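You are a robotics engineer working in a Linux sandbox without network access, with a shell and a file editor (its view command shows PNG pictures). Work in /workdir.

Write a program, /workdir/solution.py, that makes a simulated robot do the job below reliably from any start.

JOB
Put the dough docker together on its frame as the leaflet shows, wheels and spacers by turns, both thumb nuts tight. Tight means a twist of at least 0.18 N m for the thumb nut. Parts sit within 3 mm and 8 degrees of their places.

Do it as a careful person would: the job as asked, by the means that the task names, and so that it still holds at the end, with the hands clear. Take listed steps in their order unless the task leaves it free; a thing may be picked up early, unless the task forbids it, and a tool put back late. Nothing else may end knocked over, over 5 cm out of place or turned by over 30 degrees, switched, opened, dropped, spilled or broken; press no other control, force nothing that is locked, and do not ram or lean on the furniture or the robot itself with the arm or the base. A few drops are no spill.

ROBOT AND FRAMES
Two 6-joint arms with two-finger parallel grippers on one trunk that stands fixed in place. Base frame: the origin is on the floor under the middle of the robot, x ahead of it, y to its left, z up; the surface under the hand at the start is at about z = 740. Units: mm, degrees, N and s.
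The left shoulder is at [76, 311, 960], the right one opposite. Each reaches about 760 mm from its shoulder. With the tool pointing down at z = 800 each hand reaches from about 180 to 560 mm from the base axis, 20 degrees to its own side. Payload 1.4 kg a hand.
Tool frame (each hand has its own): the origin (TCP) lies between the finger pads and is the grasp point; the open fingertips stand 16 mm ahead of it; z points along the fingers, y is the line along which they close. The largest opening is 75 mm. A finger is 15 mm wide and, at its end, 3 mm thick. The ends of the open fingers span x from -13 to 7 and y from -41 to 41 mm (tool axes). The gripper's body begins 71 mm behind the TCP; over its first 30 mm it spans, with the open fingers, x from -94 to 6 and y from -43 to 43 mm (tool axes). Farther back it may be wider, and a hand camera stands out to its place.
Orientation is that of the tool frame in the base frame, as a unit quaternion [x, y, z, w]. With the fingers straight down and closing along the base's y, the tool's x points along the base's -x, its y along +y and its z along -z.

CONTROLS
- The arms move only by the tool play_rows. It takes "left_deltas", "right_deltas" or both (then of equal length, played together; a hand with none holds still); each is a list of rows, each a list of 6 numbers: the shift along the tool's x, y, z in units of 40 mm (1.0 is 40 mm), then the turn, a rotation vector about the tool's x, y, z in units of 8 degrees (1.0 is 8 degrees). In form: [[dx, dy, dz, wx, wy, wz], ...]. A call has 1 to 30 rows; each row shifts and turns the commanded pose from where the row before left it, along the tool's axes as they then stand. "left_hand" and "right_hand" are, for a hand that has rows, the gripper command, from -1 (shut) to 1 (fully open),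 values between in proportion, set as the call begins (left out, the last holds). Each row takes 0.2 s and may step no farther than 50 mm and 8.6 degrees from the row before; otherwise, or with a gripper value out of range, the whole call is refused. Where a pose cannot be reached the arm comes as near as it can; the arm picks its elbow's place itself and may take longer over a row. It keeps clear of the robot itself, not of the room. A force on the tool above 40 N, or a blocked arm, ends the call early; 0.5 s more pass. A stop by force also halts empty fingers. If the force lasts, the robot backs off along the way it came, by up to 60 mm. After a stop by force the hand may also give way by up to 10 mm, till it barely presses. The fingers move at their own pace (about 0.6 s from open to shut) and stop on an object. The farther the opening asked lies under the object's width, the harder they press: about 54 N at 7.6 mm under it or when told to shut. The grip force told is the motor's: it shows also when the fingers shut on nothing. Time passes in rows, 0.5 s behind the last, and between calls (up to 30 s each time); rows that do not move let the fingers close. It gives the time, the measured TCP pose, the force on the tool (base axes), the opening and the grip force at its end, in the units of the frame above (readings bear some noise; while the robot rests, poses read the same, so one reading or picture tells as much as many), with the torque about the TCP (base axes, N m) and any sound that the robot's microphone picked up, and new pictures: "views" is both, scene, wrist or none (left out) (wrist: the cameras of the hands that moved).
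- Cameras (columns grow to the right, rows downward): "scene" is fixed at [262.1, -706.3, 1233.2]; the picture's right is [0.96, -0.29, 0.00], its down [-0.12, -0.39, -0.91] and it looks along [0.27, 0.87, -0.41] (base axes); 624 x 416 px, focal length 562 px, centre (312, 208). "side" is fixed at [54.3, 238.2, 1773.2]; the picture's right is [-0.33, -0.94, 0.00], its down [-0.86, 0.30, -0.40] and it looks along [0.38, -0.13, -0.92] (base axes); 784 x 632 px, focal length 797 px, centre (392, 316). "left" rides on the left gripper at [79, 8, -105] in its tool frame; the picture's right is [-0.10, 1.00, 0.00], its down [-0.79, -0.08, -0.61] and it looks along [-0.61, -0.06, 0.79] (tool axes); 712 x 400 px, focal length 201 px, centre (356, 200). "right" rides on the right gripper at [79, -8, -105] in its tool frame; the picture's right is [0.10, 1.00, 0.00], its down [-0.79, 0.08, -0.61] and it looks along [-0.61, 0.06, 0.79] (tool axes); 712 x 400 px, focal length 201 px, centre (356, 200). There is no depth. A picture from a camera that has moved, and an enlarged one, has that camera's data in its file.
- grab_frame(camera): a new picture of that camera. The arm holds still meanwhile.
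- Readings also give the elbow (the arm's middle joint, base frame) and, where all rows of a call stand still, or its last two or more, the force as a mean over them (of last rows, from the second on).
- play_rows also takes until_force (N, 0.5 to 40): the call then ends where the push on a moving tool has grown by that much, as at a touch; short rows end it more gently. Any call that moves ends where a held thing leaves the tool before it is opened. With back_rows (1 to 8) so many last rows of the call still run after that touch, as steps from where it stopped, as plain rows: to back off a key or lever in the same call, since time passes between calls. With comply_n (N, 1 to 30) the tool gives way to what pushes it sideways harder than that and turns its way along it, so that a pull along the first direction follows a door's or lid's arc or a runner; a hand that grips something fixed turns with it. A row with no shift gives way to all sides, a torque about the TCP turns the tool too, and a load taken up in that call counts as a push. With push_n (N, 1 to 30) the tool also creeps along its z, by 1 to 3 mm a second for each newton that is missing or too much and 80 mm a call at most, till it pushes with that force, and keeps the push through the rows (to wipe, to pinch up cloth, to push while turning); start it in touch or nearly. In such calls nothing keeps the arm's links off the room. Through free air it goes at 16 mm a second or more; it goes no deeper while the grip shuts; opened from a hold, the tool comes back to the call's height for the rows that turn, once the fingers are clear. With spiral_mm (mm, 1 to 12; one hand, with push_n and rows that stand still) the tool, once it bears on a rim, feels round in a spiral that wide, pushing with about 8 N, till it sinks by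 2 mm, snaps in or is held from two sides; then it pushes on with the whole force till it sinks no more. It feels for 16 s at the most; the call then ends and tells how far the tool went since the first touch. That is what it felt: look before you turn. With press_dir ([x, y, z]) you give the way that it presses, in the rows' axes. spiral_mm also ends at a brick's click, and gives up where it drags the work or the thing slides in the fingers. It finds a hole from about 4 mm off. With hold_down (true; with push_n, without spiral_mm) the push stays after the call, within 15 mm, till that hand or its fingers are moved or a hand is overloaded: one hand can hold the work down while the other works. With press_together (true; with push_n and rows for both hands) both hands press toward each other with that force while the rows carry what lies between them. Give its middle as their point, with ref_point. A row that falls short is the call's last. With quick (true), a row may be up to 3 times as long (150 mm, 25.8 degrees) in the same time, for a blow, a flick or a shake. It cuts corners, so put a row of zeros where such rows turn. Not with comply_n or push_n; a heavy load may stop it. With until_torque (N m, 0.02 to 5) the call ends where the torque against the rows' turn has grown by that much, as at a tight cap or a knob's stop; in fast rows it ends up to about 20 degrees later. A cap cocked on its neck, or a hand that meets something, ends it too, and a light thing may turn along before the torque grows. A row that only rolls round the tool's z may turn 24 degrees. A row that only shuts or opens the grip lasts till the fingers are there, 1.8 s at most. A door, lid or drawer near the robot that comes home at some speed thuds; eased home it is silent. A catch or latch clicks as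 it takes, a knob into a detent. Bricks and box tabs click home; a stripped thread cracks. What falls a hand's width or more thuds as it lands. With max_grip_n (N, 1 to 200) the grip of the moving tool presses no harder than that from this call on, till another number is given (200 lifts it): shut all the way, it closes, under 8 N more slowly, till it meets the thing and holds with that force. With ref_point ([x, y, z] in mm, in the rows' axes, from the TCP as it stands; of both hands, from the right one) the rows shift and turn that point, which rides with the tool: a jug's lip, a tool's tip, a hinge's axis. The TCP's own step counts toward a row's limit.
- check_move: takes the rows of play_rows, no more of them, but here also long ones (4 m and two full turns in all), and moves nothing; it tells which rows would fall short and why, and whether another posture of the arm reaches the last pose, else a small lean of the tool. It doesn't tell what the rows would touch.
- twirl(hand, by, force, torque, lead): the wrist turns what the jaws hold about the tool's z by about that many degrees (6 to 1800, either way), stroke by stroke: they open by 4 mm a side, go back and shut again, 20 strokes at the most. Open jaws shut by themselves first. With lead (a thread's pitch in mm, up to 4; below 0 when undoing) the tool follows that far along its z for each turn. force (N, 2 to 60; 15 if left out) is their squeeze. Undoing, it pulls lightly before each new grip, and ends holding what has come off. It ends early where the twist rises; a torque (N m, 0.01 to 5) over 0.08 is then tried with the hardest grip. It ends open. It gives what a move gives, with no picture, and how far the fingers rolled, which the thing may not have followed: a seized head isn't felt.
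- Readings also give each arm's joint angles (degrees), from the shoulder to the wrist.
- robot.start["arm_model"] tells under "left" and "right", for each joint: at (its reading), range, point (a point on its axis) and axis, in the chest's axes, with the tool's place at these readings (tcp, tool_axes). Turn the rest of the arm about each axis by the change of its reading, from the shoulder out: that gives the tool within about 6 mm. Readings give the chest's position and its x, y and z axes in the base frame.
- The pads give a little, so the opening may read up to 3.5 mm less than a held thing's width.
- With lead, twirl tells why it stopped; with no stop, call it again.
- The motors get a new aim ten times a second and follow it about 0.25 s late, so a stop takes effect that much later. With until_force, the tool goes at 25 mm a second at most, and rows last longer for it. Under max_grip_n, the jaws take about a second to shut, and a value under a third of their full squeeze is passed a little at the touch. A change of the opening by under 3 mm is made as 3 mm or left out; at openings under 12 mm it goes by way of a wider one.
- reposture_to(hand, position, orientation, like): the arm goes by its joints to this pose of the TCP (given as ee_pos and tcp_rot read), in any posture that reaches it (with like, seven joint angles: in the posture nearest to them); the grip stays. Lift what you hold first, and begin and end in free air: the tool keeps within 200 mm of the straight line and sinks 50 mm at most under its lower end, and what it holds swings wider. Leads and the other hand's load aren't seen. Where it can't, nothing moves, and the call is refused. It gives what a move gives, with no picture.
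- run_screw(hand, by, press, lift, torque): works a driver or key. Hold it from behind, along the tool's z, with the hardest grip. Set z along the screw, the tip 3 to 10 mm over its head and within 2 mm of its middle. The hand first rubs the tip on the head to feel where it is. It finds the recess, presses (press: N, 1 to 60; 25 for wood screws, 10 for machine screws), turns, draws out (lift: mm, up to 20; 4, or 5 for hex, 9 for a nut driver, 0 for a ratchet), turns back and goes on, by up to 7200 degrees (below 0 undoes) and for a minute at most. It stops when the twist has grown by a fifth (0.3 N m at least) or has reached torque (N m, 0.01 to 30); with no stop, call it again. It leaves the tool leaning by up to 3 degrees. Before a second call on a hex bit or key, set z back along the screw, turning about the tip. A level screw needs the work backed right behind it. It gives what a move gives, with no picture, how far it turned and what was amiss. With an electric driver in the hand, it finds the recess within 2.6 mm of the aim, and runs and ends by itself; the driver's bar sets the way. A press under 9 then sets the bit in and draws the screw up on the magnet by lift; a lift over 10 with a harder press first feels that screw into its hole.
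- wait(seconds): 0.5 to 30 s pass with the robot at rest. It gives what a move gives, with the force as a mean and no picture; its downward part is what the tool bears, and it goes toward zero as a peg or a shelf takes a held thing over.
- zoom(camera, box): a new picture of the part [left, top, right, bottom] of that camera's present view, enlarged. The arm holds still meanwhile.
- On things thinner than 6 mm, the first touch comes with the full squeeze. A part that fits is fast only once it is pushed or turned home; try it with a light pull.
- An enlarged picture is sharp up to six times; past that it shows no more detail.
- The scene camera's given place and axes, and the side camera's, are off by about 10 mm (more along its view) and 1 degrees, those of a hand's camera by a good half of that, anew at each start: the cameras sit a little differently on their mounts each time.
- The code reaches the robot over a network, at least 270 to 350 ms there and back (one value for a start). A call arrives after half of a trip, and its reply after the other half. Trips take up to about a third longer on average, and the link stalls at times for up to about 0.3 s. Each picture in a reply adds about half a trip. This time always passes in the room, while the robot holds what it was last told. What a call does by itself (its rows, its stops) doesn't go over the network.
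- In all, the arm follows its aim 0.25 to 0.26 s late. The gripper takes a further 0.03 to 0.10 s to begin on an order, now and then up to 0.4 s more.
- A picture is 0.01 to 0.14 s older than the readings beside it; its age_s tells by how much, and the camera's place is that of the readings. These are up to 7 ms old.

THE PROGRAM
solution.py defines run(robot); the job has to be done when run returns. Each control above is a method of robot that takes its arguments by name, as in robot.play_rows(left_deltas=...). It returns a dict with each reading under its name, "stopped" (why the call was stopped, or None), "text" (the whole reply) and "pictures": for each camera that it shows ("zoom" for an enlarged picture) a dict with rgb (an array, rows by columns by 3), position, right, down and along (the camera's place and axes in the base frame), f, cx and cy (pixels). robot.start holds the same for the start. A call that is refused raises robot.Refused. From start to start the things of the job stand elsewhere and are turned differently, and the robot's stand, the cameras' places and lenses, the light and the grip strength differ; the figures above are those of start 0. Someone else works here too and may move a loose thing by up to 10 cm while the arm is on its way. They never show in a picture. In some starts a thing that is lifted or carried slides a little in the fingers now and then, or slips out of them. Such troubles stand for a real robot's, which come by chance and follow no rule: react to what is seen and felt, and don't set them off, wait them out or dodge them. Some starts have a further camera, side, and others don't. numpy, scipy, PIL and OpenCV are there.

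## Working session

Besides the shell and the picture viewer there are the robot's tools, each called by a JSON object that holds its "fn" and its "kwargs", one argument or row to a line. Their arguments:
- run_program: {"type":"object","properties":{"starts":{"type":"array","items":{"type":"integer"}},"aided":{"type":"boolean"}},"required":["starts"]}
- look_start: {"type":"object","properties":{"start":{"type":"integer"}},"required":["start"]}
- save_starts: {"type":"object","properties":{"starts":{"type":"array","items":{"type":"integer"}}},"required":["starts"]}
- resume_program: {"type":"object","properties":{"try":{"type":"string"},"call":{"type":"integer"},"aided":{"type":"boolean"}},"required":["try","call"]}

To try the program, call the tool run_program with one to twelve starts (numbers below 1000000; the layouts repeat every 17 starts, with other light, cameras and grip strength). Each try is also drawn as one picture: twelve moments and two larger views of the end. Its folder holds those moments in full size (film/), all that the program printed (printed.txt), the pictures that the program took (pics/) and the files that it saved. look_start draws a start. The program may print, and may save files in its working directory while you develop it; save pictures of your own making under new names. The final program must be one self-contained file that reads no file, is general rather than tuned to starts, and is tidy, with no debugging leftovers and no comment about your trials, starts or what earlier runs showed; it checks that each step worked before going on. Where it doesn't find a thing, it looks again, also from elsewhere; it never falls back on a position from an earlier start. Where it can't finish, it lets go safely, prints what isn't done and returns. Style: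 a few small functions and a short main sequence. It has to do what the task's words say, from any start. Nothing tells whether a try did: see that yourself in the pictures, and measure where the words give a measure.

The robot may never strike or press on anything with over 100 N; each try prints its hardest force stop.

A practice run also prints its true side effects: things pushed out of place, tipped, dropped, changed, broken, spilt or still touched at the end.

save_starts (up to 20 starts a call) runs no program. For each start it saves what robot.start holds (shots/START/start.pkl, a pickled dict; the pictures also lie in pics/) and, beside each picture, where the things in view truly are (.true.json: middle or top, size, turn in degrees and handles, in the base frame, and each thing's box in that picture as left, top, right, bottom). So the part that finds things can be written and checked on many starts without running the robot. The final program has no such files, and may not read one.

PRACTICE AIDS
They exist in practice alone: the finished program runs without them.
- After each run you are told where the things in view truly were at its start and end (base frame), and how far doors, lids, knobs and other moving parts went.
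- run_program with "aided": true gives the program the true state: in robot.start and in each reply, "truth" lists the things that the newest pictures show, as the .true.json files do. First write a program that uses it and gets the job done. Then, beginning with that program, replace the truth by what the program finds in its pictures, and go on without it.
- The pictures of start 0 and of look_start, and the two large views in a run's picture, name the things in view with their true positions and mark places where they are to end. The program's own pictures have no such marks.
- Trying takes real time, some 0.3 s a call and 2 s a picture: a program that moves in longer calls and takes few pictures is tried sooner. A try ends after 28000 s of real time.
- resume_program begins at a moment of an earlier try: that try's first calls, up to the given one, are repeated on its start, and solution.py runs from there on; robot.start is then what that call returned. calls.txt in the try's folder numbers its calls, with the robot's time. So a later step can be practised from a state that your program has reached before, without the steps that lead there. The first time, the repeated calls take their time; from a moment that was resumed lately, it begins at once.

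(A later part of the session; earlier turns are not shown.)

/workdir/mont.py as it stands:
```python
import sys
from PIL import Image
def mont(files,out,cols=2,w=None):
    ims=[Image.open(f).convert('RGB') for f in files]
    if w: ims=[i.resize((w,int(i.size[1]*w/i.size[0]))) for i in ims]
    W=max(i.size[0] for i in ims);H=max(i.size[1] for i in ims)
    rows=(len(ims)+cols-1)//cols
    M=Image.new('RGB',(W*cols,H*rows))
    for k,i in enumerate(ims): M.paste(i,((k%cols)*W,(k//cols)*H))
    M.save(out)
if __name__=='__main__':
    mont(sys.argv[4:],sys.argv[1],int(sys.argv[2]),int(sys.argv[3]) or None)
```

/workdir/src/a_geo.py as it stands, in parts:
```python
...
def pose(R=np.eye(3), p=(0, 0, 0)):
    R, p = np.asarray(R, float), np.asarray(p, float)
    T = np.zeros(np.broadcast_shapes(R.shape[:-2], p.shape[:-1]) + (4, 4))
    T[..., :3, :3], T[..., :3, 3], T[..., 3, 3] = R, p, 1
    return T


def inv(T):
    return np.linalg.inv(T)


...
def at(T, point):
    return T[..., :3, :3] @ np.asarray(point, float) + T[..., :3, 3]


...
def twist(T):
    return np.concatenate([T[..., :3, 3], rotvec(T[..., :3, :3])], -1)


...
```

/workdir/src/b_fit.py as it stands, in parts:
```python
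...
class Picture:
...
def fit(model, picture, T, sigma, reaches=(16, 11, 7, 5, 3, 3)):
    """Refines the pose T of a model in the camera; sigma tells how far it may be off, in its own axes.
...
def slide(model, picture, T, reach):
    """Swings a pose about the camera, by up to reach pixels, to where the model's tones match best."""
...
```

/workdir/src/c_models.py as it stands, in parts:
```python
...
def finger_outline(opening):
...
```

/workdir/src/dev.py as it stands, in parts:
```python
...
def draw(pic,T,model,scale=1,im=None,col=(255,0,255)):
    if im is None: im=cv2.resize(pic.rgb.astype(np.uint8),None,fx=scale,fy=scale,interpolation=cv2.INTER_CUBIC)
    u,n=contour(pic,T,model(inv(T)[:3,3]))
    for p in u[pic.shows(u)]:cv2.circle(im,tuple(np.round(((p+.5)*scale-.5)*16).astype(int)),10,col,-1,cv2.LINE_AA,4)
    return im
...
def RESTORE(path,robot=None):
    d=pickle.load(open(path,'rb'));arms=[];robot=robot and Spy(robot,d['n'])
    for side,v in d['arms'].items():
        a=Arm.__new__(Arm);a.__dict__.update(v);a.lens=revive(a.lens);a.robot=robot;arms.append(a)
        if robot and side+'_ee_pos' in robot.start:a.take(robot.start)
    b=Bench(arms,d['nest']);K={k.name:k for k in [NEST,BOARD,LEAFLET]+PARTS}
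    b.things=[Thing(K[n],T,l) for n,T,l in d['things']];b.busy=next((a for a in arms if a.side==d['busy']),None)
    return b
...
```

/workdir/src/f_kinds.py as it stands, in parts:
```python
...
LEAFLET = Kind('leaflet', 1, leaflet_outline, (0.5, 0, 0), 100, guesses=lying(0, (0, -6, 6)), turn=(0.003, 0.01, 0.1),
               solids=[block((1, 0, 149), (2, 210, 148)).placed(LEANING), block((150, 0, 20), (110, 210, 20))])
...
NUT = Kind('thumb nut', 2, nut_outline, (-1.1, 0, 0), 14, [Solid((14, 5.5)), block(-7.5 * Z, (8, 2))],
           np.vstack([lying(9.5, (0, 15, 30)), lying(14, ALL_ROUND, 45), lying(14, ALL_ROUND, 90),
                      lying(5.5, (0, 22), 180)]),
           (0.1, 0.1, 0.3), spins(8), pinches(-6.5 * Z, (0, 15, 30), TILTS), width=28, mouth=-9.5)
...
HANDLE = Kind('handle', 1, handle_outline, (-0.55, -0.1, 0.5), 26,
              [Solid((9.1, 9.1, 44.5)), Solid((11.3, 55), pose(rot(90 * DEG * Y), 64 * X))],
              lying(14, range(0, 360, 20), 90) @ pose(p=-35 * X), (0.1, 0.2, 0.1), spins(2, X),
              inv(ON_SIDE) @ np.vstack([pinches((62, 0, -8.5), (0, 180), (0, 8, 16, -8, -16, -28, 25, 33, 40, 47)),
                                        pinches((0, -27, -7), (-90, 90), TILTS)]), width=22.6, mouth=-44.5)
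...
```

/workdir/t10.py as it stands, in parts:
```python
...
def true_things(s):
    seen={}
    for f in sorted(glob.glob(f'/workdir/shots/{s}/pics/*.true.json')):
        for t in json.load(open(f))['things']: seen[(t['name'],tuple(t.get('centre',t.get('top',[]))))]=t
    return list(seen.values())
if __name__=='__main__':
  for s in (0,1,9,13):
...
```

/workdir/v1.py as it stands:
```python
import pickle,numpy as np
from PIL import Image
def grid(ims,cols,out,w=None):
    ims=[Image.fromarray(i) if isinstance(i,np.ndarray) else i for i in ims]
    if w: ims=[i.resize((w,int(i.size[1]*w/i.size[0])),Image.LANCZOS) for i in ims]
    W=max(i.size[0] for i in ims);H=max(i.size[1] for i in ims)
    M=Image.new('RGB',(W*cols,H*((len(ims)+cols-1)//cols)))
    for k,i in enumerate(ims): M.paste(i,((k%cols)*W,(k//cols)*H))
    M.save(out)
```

{"fn": "run_program", "kwargs": {
  "starts": [0,1,4,9,10,12,13,14,15,16]
}}

```text
start 0: the program ran to its end; ended at 84 s after 63 calls; force stops 0; side effects: none; picture: runs/012_start0/film.png
truly, at the start (base frame, mm): spiked wheel middle [292.0, -45.0, 746.0], turned -132.0 degrees; spacer ring middle [390.0, 78.0, 746.0], turned 87.0 degrees; spiked wheel middle [594.0, -71.0, 746.0], turned 95.0 degrees; spacer ring middle [390.0, 405.0, 746.0], turned -1.0 degrees; spiked wheel middle [419.0, -145.0, 746.0], turned -114.0 degrees; spacer ring middle [580.0, 465.0, 746.0], turned -176.0 degrees; spiked wheel middle [590.0, -178.0, 746.0], turned 177.0 degrees; docker handle middle [624.0, 320.0, 761.0], turned 126.0 degrees; side plate middle [487.0, 370.0, 761.0], turned -90.0 degrees; thumb nut middle [340.0, 148.0, 747.0], turned -34.0 degrees; thumb nut middle [501.0, 156.0, 753.0], turned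 176.0 degrees; dough docker frame middle [507.0, 40.0, 810.0], turned -90.0 degrees; mozzarella slice middle [460.0, -298.0, 754.0], turned -30.0 degrees; black olive middle [526.0, -298.0, 757.0], turned 7.0 degrees; mozzarella slice middle [457.0, -362.0, 754.0], turned 30.0 degrees; mushroom cap middle [523.0, -362.0, 756.0], turned 67.0 degrees
truly, at the end (base frame, mm): spiked wheel middle [292.0, -45.0, 746.0], turned -132.0 degrees; spacer ring middle [390.0, 78.0, 746.0], turned 87.0 degrees; spiked wheel middle [594.0, -71.0, 746.0], turned 95.0 degrees; spacer ring middle [390.0, 405.0, 746.0], turned -1.0 degrees; spiked wheel middle [419.0, -145.0, 746.0], turned -114.0 degrees; spacer ring middle [580.0, 465.0, 746.0], turned -176.0 degrees; spiked wheel middle [590.0, -178.0, 746.0], turned 177.0 degrees; docker handle middle [624.0, 320.0, 761.0], turned 126.0 degrees; side plate middle [487.0, 370.0, 761.0], turned -90.0 degrees; thumb nut middle [340.0, 148.0, 747.0], turned -34.0 degrees; thumb nut middle [501.0, 156.0, 753.0], turned 176.0 degrees; mozzarella slice middle [457.0, -362.0, 754.0], turned 30.0 degrees; mozzarella slice middle [460.0, -298.0, 754.0], turned -30.0 degrees; mushroom cap middle [523.0, -362.0, 756.0], turned 67.0 degrees; black olive middle [526.0, -298.0, 757.0], turned 7.0 degrees; prep board middle [557.0, -330.0, 744.0], turned -90.0 degrees
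[] 82.7 8.750773488

start 1: the program ran to its end; ended at 80 s after 60 calls; force stops 0; side effects: none; picture: runs/012_start1/film.png
truly, at the start (base frame, mm): spiked wheel middle [381.0, -155.0, 746.0], turned 104.0 degrees; spacer ring middle [433.0, -5.0, 746.0], turned 70.0 degrees; spiked wheel middle [629.0, -4.0, 746.0], turned 73.0 degrees; spacer ring middle [304.0, -47.0, 746.0], turned 149.0 degrees; spiked wheel middle [477.0, -257.0, 746.0], turned 18.0 degrees; spacer ring middle [624.0, 259.0, 746.0], turned 94.0 degrees; spiked wheel middle [563.0, -255.0, 746.0], turned 71.0 degrees; docker handle middle [526.0, 334.0, 763.0], turned -111.0 degrees; side plate middle [391.0, 314.0, 761.0], turned -102.0 degrees; thumb nut middle [320.0, 237.0, 752.0], turned -128.0 degrees; thumb nut middle [434.0, 254.0, 757.0], turned 144.0 degrees; dough docker frame middle [507.0, -60.0, 810.0], turned -90.0 degrees; parts board middle [430.0, 255.0, 762.0], turned -102.0 degrees; mozzarella slice middle [460.0, -398.0, 754.0], turned -30.0 degrees; black olive middle [526.0, -398.0, 757.0], turned 7.0 degrees; mozzarella slice middle [457.0, -462.0, 754.0], turned 30.0 degrees
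truly, at the end (base frame, mm): spiked wheel middle [381.0, -155.0, 746.0], turned 104.0 degrees; spacer ring middle [433.0, -5.0, 746.0], turned 70.0 degrees; spiked wheel middle [629.0, -4.0, 746.0], turned 73.0 degrees; spacer ring middle [304.0, -47.0, 746.0], turned 149.0 degrees; spiked wheel middle [477.0, -257.0, 746.0], turned 18.0 degrees; spacer ring middle [624.0, 259.0, 746.0], turned 94.0 degrees; spiked wheel middle [563.0, -255.0, 746.0], turned 71.0 degrees; docker handle middle [526.0, 334.0, 763.0], turned -111.0 degrees; side plate middle [391.0, 314.0, 761.0], turned -102.0 degrees; thumb nut middle [320.0, 237.0, 752.0], turned -128.0 degrees; thumb nut middle [434.0, 254.0, 757.0], turned 144.0 degrees; mozzarella slice middle [460.0, -398.0, 754.0], turned -30.0 degrees; mozzarella slice middle [457.0, -462.0, 754.0], turned 30.0 degrees; parts board middle [430.0, 255.0, 762.0], turned -102.0 degrees; black olive middle [526.0, -398.0, 757.0], turned 7.0 degrees; mushroom cap middle [523.0, -462.0, 756.0], turned 67.0 degrees
[] 66.5 9.832053478

start 4: the program crashed; ended at 62 s after 44 calls; force stops 0; side effects: none; picture: runs/012_start4/film.png
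truly, at the start (base frame, mm): spiked wheel middle [428.0, -165.0, 746.0], turned -108.0 degrees; spacer ring middle [391.0, -4.0, 746.0], turned 166.0 degrees; spiked wheel middle [684.0, -203.0, 746.0], turned -2.0 degrees; spacer ring middle [477.0, -61.0, 746.0], turned -40.0 degrees; spiked wheel middle [536.0, -289.0, 746.0], turned 178.0 degrees; spacer ring middle [427.0, -53.0, 746.0], turned 103.0 degrees; spiked wheel middle [686.0, -309.0, 746.0], turned 177.0 degrees; docker handle middle [610.0, 356.0, 758.0], turned 26.0 degrees; side plate middle [511.0, 302.0, 761.0], turned -97.0 degrees; thumb nut middle [450.0, 151.0, 753.0], turned 44.0 degrees; thumb nut middle [518.0, 99.0, 747.0], turned -107.0 degrees; dough docker frame middle [557.0, -60.0, 810.0], turned -90.0 degrees; parts board middle [555.0, 246.0, 762.0], turned -97.0 degrees
truly, at the end (base frame, mm): spiked wheel middle [428.0, -165.0, 746.0], turned -108.0 degrees; spacer ring middle [391.0, -4.0, 746.0], turned 166.0 degrees; spiked wheel middle [684.0, -203.0, 746.0], turned -2.0 degrees; spacer ring middle [477.0, -61.0, 746.0], turned -40.0 degrees; spiked wheel middle [536.0, -289.0, 746.0], turned 178.0 degrees; spacer ring middle [427.0, -53.0, 746.0], turned 103.0 degrees; spiked wheel middle [686.0, -309.0, 746.0], turned 177.0 degrees; docker handle middle [610.0, 356.0, 758.0], turned 26.0 degrees; side plate middle [511.0, 302.0, 761.0], turned -97.0 degrees; thumb nut middle [450.0, 151.0, 753.0], turned 44.0 degrees; thumb nut middle [518.0, 99.0, 747.0], turned -107.0 degrees; dough docker frame middle [557.0, -60.0, 810.0], turned -90.0 degrees; mozzarella slice middle [510.0, -398.0, 754.0], turned -30.0 degrees; parts board middle [555.0, 246.0, 762.0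], turned -97.0 degrees; black olive middle [576.0, -398.0, 757.0], turned 7.0 degrees; black olive middle [642.0, -398.0, 757.0], turned 44.0 degrees
Traceback (most recent call last):
  File "solution.py", line 1045, in run
    nest=calibrate(arms,nest);DBG('nest',nest[:3,3],robot.t)
  File "solution.py", line 796, in calibrate
    raise Trouble(f'the {arm.side} arm could not be calibrated')
<run_path>.Trouble: the right arm could not be calibrated

start 9: the program ran to its end; ended at 79 s after 58 calls; force stops 0; side effects: none; picture: runs/012_start9/film.png
truly, at the start (base frame, mm): spiked wheel middle [414.0, -96.0, 746.0], turned 27.0 degrees; spacer ring middle [765.0, 206.0, 746.0], turned -82.0 degrees; spiked wheel middle [536.0, -155.0, 746.0], turned 96.0 degrees; spacer ring middle [685.0, 111.0, 746.0], turned -82.0 degrees; spiked wheel middle [340.0, -190.0, 746.0], turned 133.0 degrees; spacer ring middle [589.0, 441.0, 746.0], turned 177.0 degrees; spiked wheel middle [551.0, -236.0, 746.0], turned -62.0 degrees; docker handle middle [689.0, 10.0, 751.0], turned 92.0 degrees; side plate middle [524.0, 307.0, 761.0], turned -87.0 degrees; thumb nut middle [475.0, 204.0, 753.0], turned -128.0 degrees; thumb nut middle [568.0, 224.0, 757.0], turned -113.0 degrees; dough docker frame middle [557.0, -10.0, 810.0], turned -90.0 degrees; mozzarella slice middle [510.0, -348.0, 754.0], turned -30.0 degrees; parts board middle [577.0, 260.0, 762.0], turned -87.0 degrees; mozzarella slice middle [507.0, -412.0, 754.0], turned 30.0 degrees; black olive middle [576.0, -348.0, 757.0], turned 7.0 degrees
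truly, at the end (base frame, mm): spiked wheel middle [414.0, -96.0, 746.0], turned 27.0 degrees; spacer ring middle [765.0, 206.0, 746.0], turned -82.0 degrees; spiked wheel middle [536.0, -155.0, 746.0], turned 96.0 degrees; spacer ring middle [685.0, 111.0, 746.0], turned -82.0 degrees; spiked wheel middle [340.0, -190.0, 746.0], turned 133.0 degrees; spacer ring middle [589.0, 441.0, 746.0], turned 177.0 degrees; spiked wheel middle [551.0, -236.0, 746.0], turned -62.0 degrees; docker handle middle [689.0, 10.0, 751.0], turned 92.0 degrees; side plate middle [524.0, 307.0, 761.0], turned -87.0 degrees; thumb nut middle [475.0, 204.0, 753.0], turned -128.0 degrees; thumb nut middle [568.0, 224.0, 757.0], turned -113.0 degrees; mozzarella slice middle [510.0, -348.0, 754.0], turned -30.0 degrees; mozzarella slice middle [507.0, -412.0, 754.0], turned 30.0 degrees; black olive middle [576.0, -348.0, 757.0], turned 7.0 degrees; mushroom cap middle [573.0, -412.0, 756.0], turned 67.0 degrees; prep board middle [607.0, -380.0, 744.0], turned -90.0 degrees
[] 66.9 8.625532367

start 10: the program ran to its end; ended at 119 s after 89 calls; force stops 0; side effects: none; picture: runs/012_start10/film.png
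truly, at the start (base frame, mm): spiked wheel middle [373.0, -129.0, 746.0], turned 169.0 degrees; spacer ring middle [289.0, 212.0, 746.0], turned 174.0 degrees; spiked wheel middle [636.0, -103.0, 746.0], turned 80.0 degrees; spacer ring middle [580.0, 347.0, 746.0], turned -32.0 degrees; spiked wheel middle [460.0, -261.0, 746.0], turned 114.0 degrees; spacer ring middle [616.0, 31.0, 746.0], turned -141.0 degrees; spiked wheel middle [574.0, -245.0, 746.0], turned 30.0 degrees; docker handle middle [591.0, 90.0, 760.0], turned 58.0 degrees; side plate middle [528.0, 262.0, 761.0], turned -98.0 degrees; thumb nut middle [355.0, 187.0, 747.0], turned -46.0 degrees; thumb nut middle [542.0, 164.0, 757.0], turned -5.0 degrees; dough docker frame middle [507.0, -60.0, 810.0], turned -90.0 degrees; mozzarella slice middle [460.0, -398.0, 754.0], turned -30.0 degrees; black olive middle [526.0, -398.0, 757.0], turned 7.0 degrees; mozzarella slice middle [457.0, -462.0, 754.0], turned 30.0 degrees; mushroom cap middle [523.0, -462.0, 756.0], turned 67.0 degrees
truly, at the end (base frame, mm): spiked wheel middle [373.0, -129.0, 746.0], turned 169.0 degrees; spacer ring middle [289.0, 212.0, 746.0], turned 174.0 degrees; spiked wheel middle [636.0, -103.0, 746.0], turned 80.0 degrees; spacer ring middle [580.0, 347.0, 746.0], turned -32.0 degrees; spiked wheel middle [460.0, -261.0, 746.0], turned 114.0 degrees; spacer ring middle [616.0, 31.0, 746.0], turned -141.0 degrees; spiked wheel middle [574.0, -245.0, 746.0], turned 30.0 degrees; docker handle middle [591.0, 90.0, 760.0], turned 58.0 degrees; side plate middle [528.0, 262.0, 761.0], turned -98.0 degrees; thumb nut middle [355.0, 187.0, 747.0], turned -46.0 degrees; thumb nut middle [542.0, 164.0, 757.0], turned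 -5.0 degrees; dough docker frame middle [507.0, -60.0, 810.0], turned -90.0 degrees; mozzarella slice middle [460.0, -398.0, 754.0], turned -30.0 degrees; parts board middle [570.0, 205.0, 762.0], turned -98.0 degrees; black olive middle [526.0, -398.0, 757.0], turned 7.0 degrees; mozzarella slice middle [457.0, -462.0, 754.0], turned 30.0 degrees
[] 114.9 24.698427865

start 12: the program ran to its end; ended at 76 s after 62 calls; force stops 0; side effects: none; picture: runs/012_start12/film.png
truly, at the start (base frame, mm): spiked wheel middle [357.0, -35.0, 746.0], turned -158.0 degrees; spacer ring middle [477.0, -96.0, 746.0], turned 42.0 degrees; spiked wheel middle [618.0, -62.0, 746.0], turned 175.0 degrees; spacer ring middle [606.0, 52.0, 746.0], turned 109.0 degrees; spiked wheel middle [401.0, -159.0, 746.0], turned -111.0 degrees; spacer ring middle [444.0, 74.0, 746.0], turned 67.0 degrees; spiked wheel middle [740.0, -158.0, 746.0], turned 101.0 degrees; docker handle middle [350.0, 179.0, 751.0], turned -43.0 degrees; side plate middle [523.0, 363.0, 761.0], turned -99.0 degrees; thumb nut middle [395.0, 343.0, 747.0], turned 18.0 degrees; thumb nut middle [577.0, 218.0, 757.0], turned 150.0 degrees; mozzarella slice middle [457.0, -362.0, 754.0], turned 30.0 degrees; dough docker frame middle [507.0, 40.0, 810.0], turned -90.0 degrees; mozzarella slice middle [460.0, -298.0, 754.0], turned -30.0 degrees; mushroom cap middle [523.0, -362.0, 756.0], turned 67.0 degrees; black olive middle [526.0, -298.0, 757.0], turned 7.0 degrees
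truly, at the end (base frame, mm): spiked wheel middle [357.0, -35.0, 746.0], turned -158.0 degrees; spacer ring middle [477.0, -96.0, 746.0], turned 42.0 degrees; spiked wheel middle [618.0, -62.0, 746.0], turned 175.0 degrees; spacer ring middle [606.0, 52.0, 746.0], turned 109.0 degrees; spiked wheel middle [401.0, -159.0, 746.0], turned -111.0 degrees; spacer ring middle [444.0, 74.0, 746.0], turned 67.0 degrees; spiked wheel middle [740.0, -158.0, 746.0], turned 101.0 degrees; docker handle middle [350.0, 179.0, 751.0], turned -43.0 degrees; side plate middle [523.0, 363.0, 761.0], turned -99.0 degrees; thumb nut middle [395.0, 343.0, 747.0], turned 18.0 degrees; thumb nut middle [577.0, 218.0, 757.0], turned 150.0 degrees; dough docker frame middle [507.0, 40.0, 810.0], turned -90.0 degrees; parts board middle [565.0, 306.0, 762.0], turned -99.0 degrees; mozzarella slice middle [457.0, -362.0, 754.0], turned 30.0 degrees; mozzarella slice middle [460.0, -298.0, 754.0], turned -30.0 degrees; mushroom cap middle [523.0, -362.0, 756.0], turned 67.0 degrees
[] 74.8 8.349264707

start 13: the program ran to its end; ended at 94 s after 72 calls; force stops 0; side effects: none; picture: runs/012_start13/film.png
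truly, at the start (base frame, mm): spiked wheel middle [402.0, -178.0, 746.0], turned -32.0 degrees; spacer ring middle [523.0, 383.0, 746.0], turned -99.0 degrees; spiked wheel middle [605.0, -85.0, 746.0], turned -175.0 degrees; spacer ring middle [435.0, -28.0, 746.0], turned 176.0 degrees; spiked wheel middle [531.0, -294.0, 746.0], turned 91.0 degrees; spacer ring middle [634.0, 28.0, 746.0], turned -44.0 degrees; spiked wheel middle [568.0, -199.0, 746.0], turned 14.0 degrees; docker handle middle [647.0, 93.0, 755.0], turned 57.0 degrees; side plate middle [479.0, 274.0, 761.0], turned -89.0 degrees; thumb nut middle [413.0, 67.0, 747.0], turned -131.0 degrees; thumb nut middle [535.0, 146.0, 757.0], turned -92.0 degrees; dough docker frame middle [507.0, -60.0, 810.0], turned -90.0 degrees; mozzarella slice middle [460.0, -398.0, 754.0], turned -30.0 degrees; parts board middle [530.0, 226.0, 762.0], turned -89.0 degrees; black olive middle [526.0, -398.0, 757.0], turned 7.0 degrees; mozzarella slice middle [457.0, -462.0, 754.0], turned 30.0 degrees
truly, at the end (base frame, mm): spiked wheel middle [402.0, -178.0, 746.0], turned -32.0 degrees; spacer ring middle [523.0, 383.0, 746.0], turned -99.0 degrees; spiked wheel middle [605.0, -85.0, 746.0], turned -175.0 degrees; spacer ring middle [435.0, -28.0, 746.0], turned 176.0 degrees; spiked wheel middle [531.0, -294.0, 746.0], turned 91.0 degrees; spacer ring middle [634.0, 28.0, 746.0], turned -44.0 degrees; spiked wheel middle [568.0, -199.0, 746.0], turned 14.0 degrees; docker handle middle [647.0, 93.0, 755.0], turned 57.0 degrees; side plate middle [479.0, 274.0, 761.0], turned -89.0 degrees; thumb nut middle [413.0, 67.0, 747.0], turned -131.0 degrees; thumb nut middle [535.0, 146.0, 757.0], turned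 -92.0 degrees; parts board middle [530.0, 226.0, 762.0], turned -89.0 degrees; dough docker frame middle [507.0, -60.0, 810.0], turned -90.0 degrees; mozzarella slice middle [460.0, -398.0, 754.0], turned -30.0 degrees; black olive middle [526.0, -398.0, 757.0], turned 7.0 degrees; mozzarella slice middle [457.0, -462.0, 754.0], turned 30.0 degrees
[] 91.1 10.339141296

start 14: the program ran to its end; ended at 92 s after 66 calls; force stops 0; side effects: none; picture: runs/012_start14/film.png
truly, at the start (base frame, mm): spiked wheel middle [472.0, -190.0, 746.0], turned 58.0 degrees; spacer ring middle [424.0, 12.0, 746.0], turned 45.0 degrees; spiked wheel middle [621.0, -124.0, 746.0], turned 121.0 degrees; spacer ring middle [342.0, 114.0, 746.0], turned -157.0 degrees; spiked wheel middle [418.0, -282.0, 746.0], turned -90.0 degrees; spacer ring middle [593.0, -210.0, 746.0], turned -81.0 degrees; spiked wheel middle [589.0, -289.0, 746.0], turned 159.0 degrees; docker handle middle [447.0, -1.0, 751.0], turned -95.0 degrees; side plate middle [524.0, 290.0, 761.0], turned -93.0 degrees; thumb nut middle [323.0, 274.0, 747.0], turned 120.0 degrees; thumb nut middle [572.0, 253.0, 757.0], turned 55.0 degrees; mozzarella slice middle [457.0, -462.0, 754.0], turned 30.0 degrees; mozzarella slice middle [460.0, -398.0, 754.0], turned -30.0 degrees; dough docker frame middle [507.0, -60.0, 810.0], turned -90.0 degrees; mushroom cap middle [523.0, -462.0, 756.0], turned 67.0 degrees; parts board middle [571.0, 237.0, 762.0], turned -93.0 degrees
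truly, at the end (base frame, mm): spiked wheel middle [472.0, -190.0, 746.0], turned 58.0 degrees; spacer ring middle [424.0, 12.0, 746.0], turned 45.0 degrees; spiked wheel middle [621.0, -124.0, 746.0], turned 121.0 degrees; spacer ring middle [342.0, 114.0, 746.0], turned -157.0 degrees; spiked wheel middle [418.0, -282.0, 746.0], turned -90.0 degrees; spacer ring middle [593.0, -210.0, 746.0], turned -81.0 degrees; spiked wheel middle [589.0, -289.0, 746.0], turned 159.0 degrees; docker handle middle [447.0, -1.0, 751.0], turned -95.0 degrees; side plate middle [524.0, 290.0, 761.0], turned -93.0 degrees; thumb nut middle [323.0, 274.0, 747.0], turned 120.0 degrees; thumb nut middle [572.0, 253.0, 757.0], turned 55.0 degrees; mozzarella slice middle [460.0, -398.0, 754.0], turned -30.0 degrees; mozzarella slice middle [457.0, -462.0, 754.0], turned 30.0 degrees; black olive middle [526.0, -398.0, 757.0], turned 7.0 degrees; mushroom cap middle [523.0, -462.0, 756.0], turned 67.0 degrees; prep board middle [557.0, -430.0, 744.0], turned -90.0 degrees
solution.py:1047: RuntimeWarning: invalid value encountered in arccos
  for t in bench.things:DBG(t.kind.name,t.place,np.degrees(np.arccos(t.pose[2,2])),np.degrees(bearing(t.pose[:3,0])))
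[] 90.3 13.609604966

start 15: the program ran to its end; ended at 130 s after 93 calls; force stops 0; side effects: none; picture: runs/012_start15/film.png
truly, at the start (base frame, mm): spiked wheel middle [450.0, -184.0, 746.0], turned 123.0 degrees; spacer ring middle [636.0, -74.0, 746.0], turned -141.0 degrees; spiked wheel middle [636.0, -182.0, 746.0], turned -110.0 degrees; spacer ring middle [522.0, 72.0, 746.0], turned -177.0 degrees; spiked wheel middle [456.0, -271.0, 746.0], turned 107.0 degrees; spacer ring middle [555.0, -200.0, 746.0], turned -178.0 degrees; spiked wheel middle [580.0, -264.0, 746.0], turned 3.0 degrees; docker handle middle [634.0, -46.0, 760.0], turned -85.0 degrees; side plate middle [364.0, 307.0, 761.0], turned -93.0 degrees; thumb nut middle [441.0, 115.0, 747.0], turned -179.0 degrees; thumb nut middle [389.0, 70.0, 747.0], turned -52.0 degrees; dough docker frame middle [507.0, -60.0, 810.0], turned -90.0 degrees; parts board middle [411.0, 254.0, 762.0], turned -93.0 degrees; mozzarella slice middle [460.0, -398.0, 754.0], turned -30.0 degrees; black olive middle [526.0, -398.0, 757.0], turned 7.0 degrees; mozzarella slice middle [457.0, -462.0, 754.0], turned 30.0 degrees
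truly, at the end (base frame, mm): spiked wheel middle [450.0, -184.0, 746.0], turned 123.0 degrees; spacer ring middle [636.0, -74.0, 746.0], turned -141.0 degrees; spiked wheel middle [636.0, -182.0, 746.0], turned -110.0 degrees; spacer ring middle [522.0, 72.0, 746.0], turned -177.0 degrees; spiked wheel middle [456.0, -271.0, 746.0], turned 107.0 degrees; spacer ring middle [555.0, -200.0, 746.0], turned -178.0 degrees; spiked wheel middle [580.0, -264.0, 746.0], turned 3.0 degrees; docker handle middle [634.0, -46.0, 760.0], turned -85.0 degrees; side plate middle [364.0, 307.0, 761.0], turned -93.0 degrees; thumb nut middle [441.0, 115.0, 747.0], turned -179.0 degrees; thumb nut middle [389.0, 70.0, 747.0], turned -52.0 degrees; dough docker frame middle [507.0, -60.0, 810.0], turned -90.0 degrees; parts board middle [411.0, 254.0, 762.0], turned -93.0 degrees; mozzarella slice middle [460.0, -398.0, 754.0], turned -30.0 degrees; leaflet middle [802.0, -44.0, 873.0], turned -91.0 degrees; black olive middle [526.0, -398.0, 757.0], turned 7.0 degrees
[('spacer', 2)] 128.9 12.522036522

start 16: the program ran to its end; ended at 110 s after 84 calls; force stops 0; side effects: none; picture: runs/012_start16/film.png
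truly, at the start (base frame, mm): spiked wheel middle [385.0, -140.0, 746.0], turned 175.0 degrees; spacer ring middle [586.0, -8.0, 746.0], turned -153.0 degrees; spiked wheel middle [624.0, -135.0, 746.0], turned -34.0 degrees; spacer ring middle [590.0, 181.0, 746.0], turned 129.0 degrees; spiked wheel middle [332.0, -243.0, 746.0], turned 19.0 degrees; spacer ring middle [608.0, 328.0, 746.0], turned -133.0 degrees; spiked wheel middle [528.0, -229.0, 746.0], turned 151.0 degrees; docker handle middle [602.0, 28.0, 751.0], turned 95.0 degrees; side plate middle [391.0, 230.0, 761.0], turned -88.0 degrees; thumb nut middle [363.0, -68.0, 747.0], turned -152.0 degrees; thumb nut middle [507.0, 40.0, 749.0], turned -176.0 degrees; dough docker frame middle [507.0, -60.0, 810.0], turned -90.0 degrees; parts board middle [443.0, 181.0, 762.0], turned -88.0 degrees; mozzarella slice middle [460.0, -398.0, 754.0], turned -30.0 degrees; black olive middle [526.0, -398.0, 757.0], turned 7.0 degrees; mozzarella slice middle [457.0, -462.0, 754.0], turned 30.0 degrees
truly, at the end (base frame, mm): spiked wheel middle [385.0, -140.0, 746.0], turned 175.0 degrees; spacer ring middle [586.0, -8.0, 746.0], turned -153.0 degrees; spiked wheel middle [624.0, -135.0, 746.0], turned -34.0 degrees; spacer ring middle [590.0, 181.0, 746.0], turned 129.0 degrees; spiked wheel middle [332.0, -243.0, 746.0], turned 19.0 degrees; spacer ring middle [608.0, 328.0, 746.0], turned -133.0 degrees; spiked wheel middle [528.0, -229.0, 746.0], turned 151.0 degrees; docker handle middle [602.0, 28.0, 751.0], turned 95.0 degrees; side plate middle [391.0, 230.0, 761.0], turned -88.0 degrees; thumb nut middle [363.0, -68.0, 747.0], turned -152.0 degrees; thumb nut middle [507.0, 40.0, 749.0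], turned -176.0 degrees; mozzarella slice middle [460.0, -398.0, 754.0], turned -30.0 degrees; mozzarella slice middle [457.0, -462.0, 754.0], turned 30.0 degrees; parts board middle [443.0, 181.0, 762.0], turned -88.0 degrees; black olive middle [526.0, -398.0, 757.0], turned 7.0 degrees; mushroom cap middle [523.0, -462.0, 756.0], turned 67.0 degrees
[] 108.8 12.071501459
```

```bash
cd /workdir
cat > t15.py <<'EOF'
from t10 import *
import sys
for f in sorted(glob.glob(f'runs/{sys.argv[1]}_start*/cp_survey.pkl')):
    s=int(f.split('start')[1].split('/')[0]);b=RESTORE(f);tt=true_things(s%17);out=[]
    for t in b.things:
        c=[x for x in tt if t.kind.name in x['name']]
        if not c or t.kind is LEAFLET:continue
        p=at(t.pose,{'handle':(55,0,0),'thumb nut':(0,0,-2),'board':(0,0,12),'frame':(0,0,51)}.get(t.kind.name,(0,0,0)))
        x=min(c,key=lambda x:norm(x['centre']-p));d=p-x['centre'];tl=np.degrees(np.arccos(np.clip(t.pose[2,2],-1,1)))
        out.append('%s %d,%d,%d'%(t.kind.name[:2],*d.round())+(' T%d/%d'%(tl,x['tilt']) if min(abs(tl-x['tilt']),abs(180-tl-x['tilt']) if t.kind is HANDLE else 99)>3 or t.kind is NUT and x['tilt'] else ''))
    print(s,' | '.join(out))
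EOF
python3 t15.py 012; cat runs/012_start4/log.txt; grep -v identify runs/012_start10/log.txt | grep view; grep identify runs/012_start1[03]/log.txt | cut -d: -f2 | awk '{print $2,$(NF-1),$NF}' | grep None | tr '\n' ';'
```

```text
0 fr -4,5,0 | ha -4,8,-2 | wh -3,9,0 | wh -2,6,0 | sp -8,8,0 | sp -4,6,0 | th -6,8,1 T89/90 | th -4,6,1 | si -7,7,1 | wh 1,10,0 | wh 0,9,0 | sp -6,9,0
1 fr -7,-2,0 | bo -6,0,0 | ha -6,-2,-1 | wh -6,2,0 | wh -9,4,0 | wh -10,1,0 | wh -10,5,0 | sp -7,-1,0 | sp -7,1,0 | sp -6,1,0 | th -5,0,0 T44/45 | th -5,0,1 | si -5,0,1
10 fr 6,8,0 | ha 0,14,0 | wh 6,9,0 | wh 3,16,0 | wh 8,13,0 | sp -4,12,0 | sp 1,15,0 | th -1,11,1 | wh 8,10,0 | sp -2,-2,0 | th -2,-1,1 T3/0 | si -10,3,0
12 fr -6,-7,0 | ha -1,-7,4 | wh -10,-5,0 | wh -13,-9,0 | wh -8,-4,0 | sp -7,-8,0 | sp -9,-5,0 | sp -6,-6,0 | th 0,-5,1 | th -4,-8,1 | si 0,-7,1 | wh -8,-4,0
13 fr 3,7,0 | bo -4,9,0 | ha -1,13,-1 T84/79 | wh 5,8,0 | wh 1,13,0 | wh 5,13,0 | sp 2,8,0 | sp -6,10,0 | th 0,7,1 | th -2,10,1 | si -4,9,1 | wh 3,8,0 | sp -5,7,0
14 fr -5,13,0 | bo -14,16,0 | ha -6,12,1 | wh -1,15,0 | wh 2,15,0 | wh 0,22,0 | wh -5,20,0 | sp -6,13,0 | sp -9,9,0 | th -14,16,1 | si -14,15,1 | sp 1,20,0 | th -13,11,1
15 fr -1,-7,0 | bo 3,-3,0 | ha -7,-3,1 | wh -5,2,0 | wh -6,3,0 | wh -8,2,0 | sp -1,-3,0 | sp -7,2,0 | th 0,-3,1 | th 0,-1,1 | si 4,-3,1 | wh -4,1,0
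16 fr 0,6,0 | bo -7,7,0 | ha -7,14,2 | wh 1,9,0 | wh -1,8,0 | wh -2,13,0 | sp -9,9,0 | sp -7,9,0 | th -5,8,0 T12/14 | th -2,7,1 | si -6,5,1 | wh -3,18,0 | sp -13,20,0
9 fr -9,-2,0 | bo -11,-3,0 | ha -14,2,2 | wh -11,-1,0 | wh -10,-1,0 | wh -12,0,0 | wh -12,0,0 | sp -14,-3,0 | sp -13,-2,0 | sp -9,-3,0 | th -13,0,-4 T14/56 | th -10,-2,1 | si -9,-2,1
  identify frame [556. 196.] 0.55 None
  identify frame [625. -59.] 0.88 [581.74 -63.33 790.31]
nest [581.74 -63.33 759.  ] 9.20
calib [-32.87   2.5    0.  ] [array([-0.09,  0.72,  1.29,  2.2 ,  0.28, -0.02]), array([0., 0., 0., 0., 0., 0.])] rms 0.09
calib [-6.11  2.08 -0.01] [array([-0.03,  0.69,  0.86,  3.12,  0.2 , -0.45]), array([0., 0., 0., 0., 0., 0.])] rms 1.37
calib [ 9.68 10.78  0.02] [array([-1.35,  1.19, -0.02,  3.62,  0.25, -0.65]), array([ 0.15, -3.12,  0.13,  1.21, -2.16,  0.76])] rms 1.20
view left (-25, 250, 1040, 22) ['leaflet', 'board', 'handle', 'wheel', 'spacer', 'thumb nut', 'side plate']
view left (-12, 430, 1000, 24) ['wheel', 'spacer', 'thumb nut', 'side plate']
view left (-12, 230, 1030, 0) ['wheel', 'spacer', 'thumb nut', 'side plate']
view right (-25, 250, 1040, 22) ['wheel', 'spacer', 'thumb nut', 'side plate']
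frame 0.55 None;frame 0.55 None;wheel 0.55 None;wheel 0.55 None;wheel 0.55 None;thumb 0.55 None;thumb 0.55 None;side 0.55 None;side 0.55 None;side 0.55 None;wheel 0.55 None;wheel 0.55 None;wheel 0.55 None;thumb 0.55 None;thumb 0.55 None;thumb 0.55 None;side 0.55 None;side 0.55 None;side 0.55 None;wheel 0.55 None;wheel 0.55 None;wheel 0.55 None;thumb 0.55 None;thumb 0.55 None;thumb 0.55 None;side 0.55 None;side 0.55 None;side 0.55 None;frame 0.55 None;wheel 0.55 None;wheel 0.55 None;wheel 0.55 None;wheel 0.55 None;wheel 0.55 None;wheel 0.55 None;wheel 0.55 None;wheel 0.55 None;wheel 0.55 None;
```

```bash
cd /workdir && ls runs/012_start4/pics | grep png | tail -9; python3 mont.py a.png 4 480 $(ls runs/012_start4/pics/*.png | tail -8) $(ls runs/012_start9/v*thumb*.jpg | head -4) $(ls runs/012_start15/v*space*.jpg | tail -4); grep -c . runs/012_start15/log.txt; grep 'identify thumb' runs/012_start9/log.txt;  grep 'identify spacer' runs/012_start15/log.txt
```

```text
039_zoom.png
041_zoom.png
042_zoom.png
045_zoom.png
046_zoom.png
048_zoom.png
049_zoom.png
052_zoom.png
053_zoom.png
58
  identify thumb nut [456.   206.48] 0.76 [451.46 205.61 764.25]
  identify thumb nut [567.   221.48] 0.74 [563.02 221.15 754.99]
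  identify spacer [516.    72.76] 0.99 [524.56  67.16 742.43]
  identify spacer [ 546.   -194.24] 0.99 [ 551.48 -202.18  743.17]
  identify spacer [ 546.   -215.24] 1.00 [ 552.07 -208.29  745.77]
  identify spacer [ 549.   -215.24] 1.00 [ 553.39 -210.33  745.35]
  identify spacer [ 651.   -113.24] 0.55 None
  identify spacer [603.   -20.24] 0.55 None
  identify spacer [ 549.   -215.24] 1.00 [ 551.17 -211.37  742.42]
  identify spacer [ 642.   -113.24] 0.55 None
  identify spacer [585.   -26.24] 0.55 None
  identify spacer [ 552.   -212.24] 1.00 [ 554.18 -206.97  746.26]
  identify spacer [ 549.   -212.24] 1.00 [ 554.08 -207.48  745.76]
```

View /workdir/a.png

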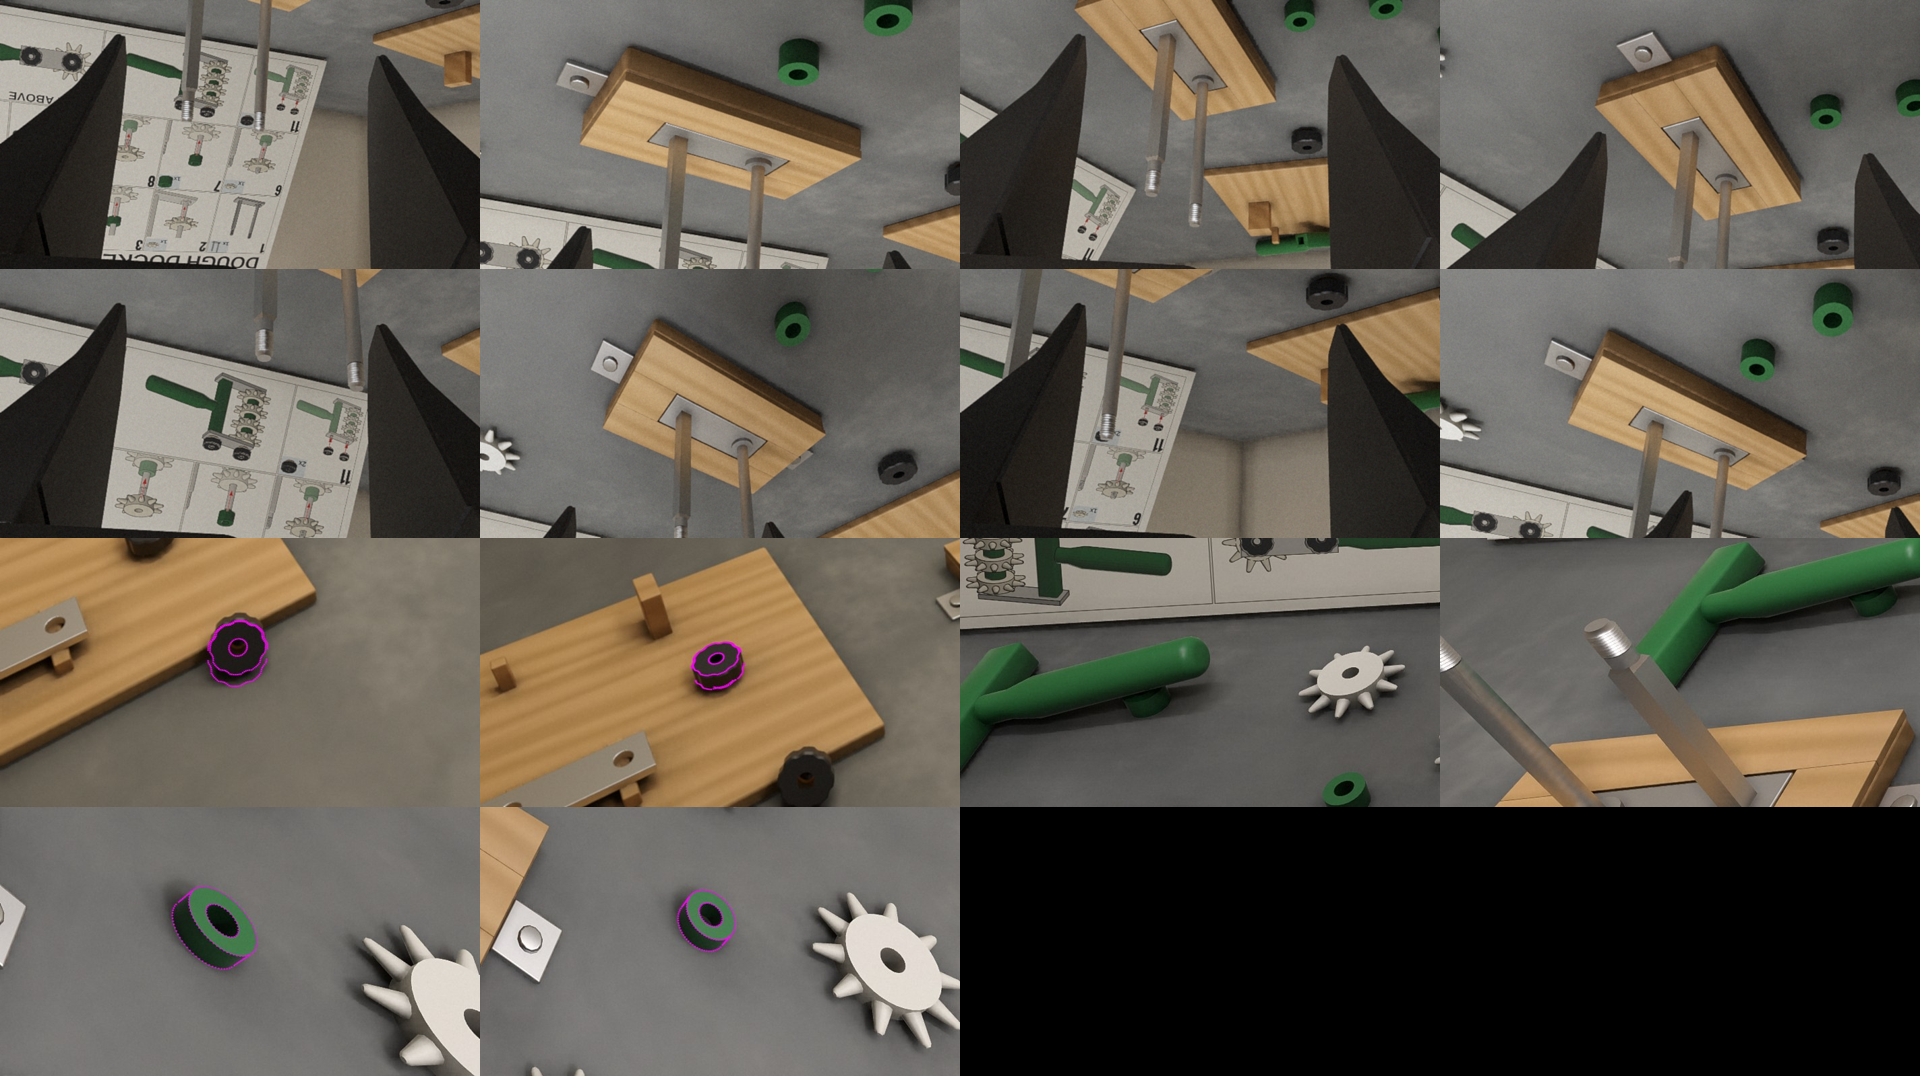

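```bash
cd /workdir && cat runs/012_start4/pics/042_zoom.json | head -c 700; echo; cat > t16.py <<'EOF'
from t10 import *
def load(f):
    j=json.load(open(f.replace('.png','.json')));j['rgb']=np.array(Image.open(f).convert('RGB'))
    return j
b=RESTORE('runs/012_start1/cp_survey.pkl');arm=b.arms[1];ims=[]
for n in ('039','042','046','052'):
    j=load(f'runs/012_start4/pics/{n}_zoom.png');print({k:v for k,v in j.items() if k in('f','cx','cy','focal_px','centre_px')});break
EOF
python3 t16.py
```

```text
{"position": [278.5, -198.5, 904.9], "right": [-0.4957, 0.8623, -0.1034], "down": [0.1336, 0.1933, 0.972], "along": [0.8582, 0.468, -0.2111], "f": 905.5, "cx": 374.7, "cy": 486.4, "age_s": 0.046}
{'f': 791.0, 'cx': 390.2, 'cy': 166.6}
```

```bash
cd /workdir && cat > t16.py <<'EOF'
from t10 import *
def load(f):
    j=json.load(open(f.replace('.png','.json')));j['rgb']=np.array(Image.open(f).convert('RGB'))
    return Picture(j)
if __name__=='__main__':
  b=RESTORE('runs/012_start1/cp_survey.pkl');arm=b.arms[1];ims=[]
  for f in sorted(glob.glob('runs/012_start4/pics/*zoom.png'))[-14::2][:4]:
    p=load(f);print(f,p.f,p.centre,p.size)
    outline=finger_outline(75)
    T=slide(lambda eye: outline,p,inv(arm.nominal_mount),0.08*p.f);ims.append(draw(p,T,lambda e:outline))
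    T=pose(inv(arm.nominal_mount)[:3,:3],T[:3,3])
    T,share,_=fit(lambda eye: outline,p,T,[8,8,8,.008,.008,.008],(20,14,9,5,3,3));print(share,twist(inv(arm.nominal_mount)@inv(T)));ims.append(draw(p,T,lambda e:outline))
  grid(ims[:4],2,'a.png')
EOF
python3 t16.py
```

```text
runs/012_start4/pics/031_zoom.png 748.8 [358.5 180.5] [712 400]
0.5 [ 0.41  6.89 -2.07  0.    0.    0.01]
runs/012_start4/pics/034_zoom.png 768.5 [363.3 177.7] [712 400]
0.4672897196261682 [ 0.27  6.84 -1.91  0.    0.    0.01]
runs/012_start4/pics/038_zoom.png 768.5 [363.3 177.7] [712 400]
0.46017699115044247 [-0.97  7.44 -8.63  0.   -0.    0.01]
runs/012_start4/pics/041_zoom.png 768.5 [363.3 177.7] [712 400]
0.40186915887850466 [ 1.12  6.55 -1.16 -0.   -0.    0.  ]
```

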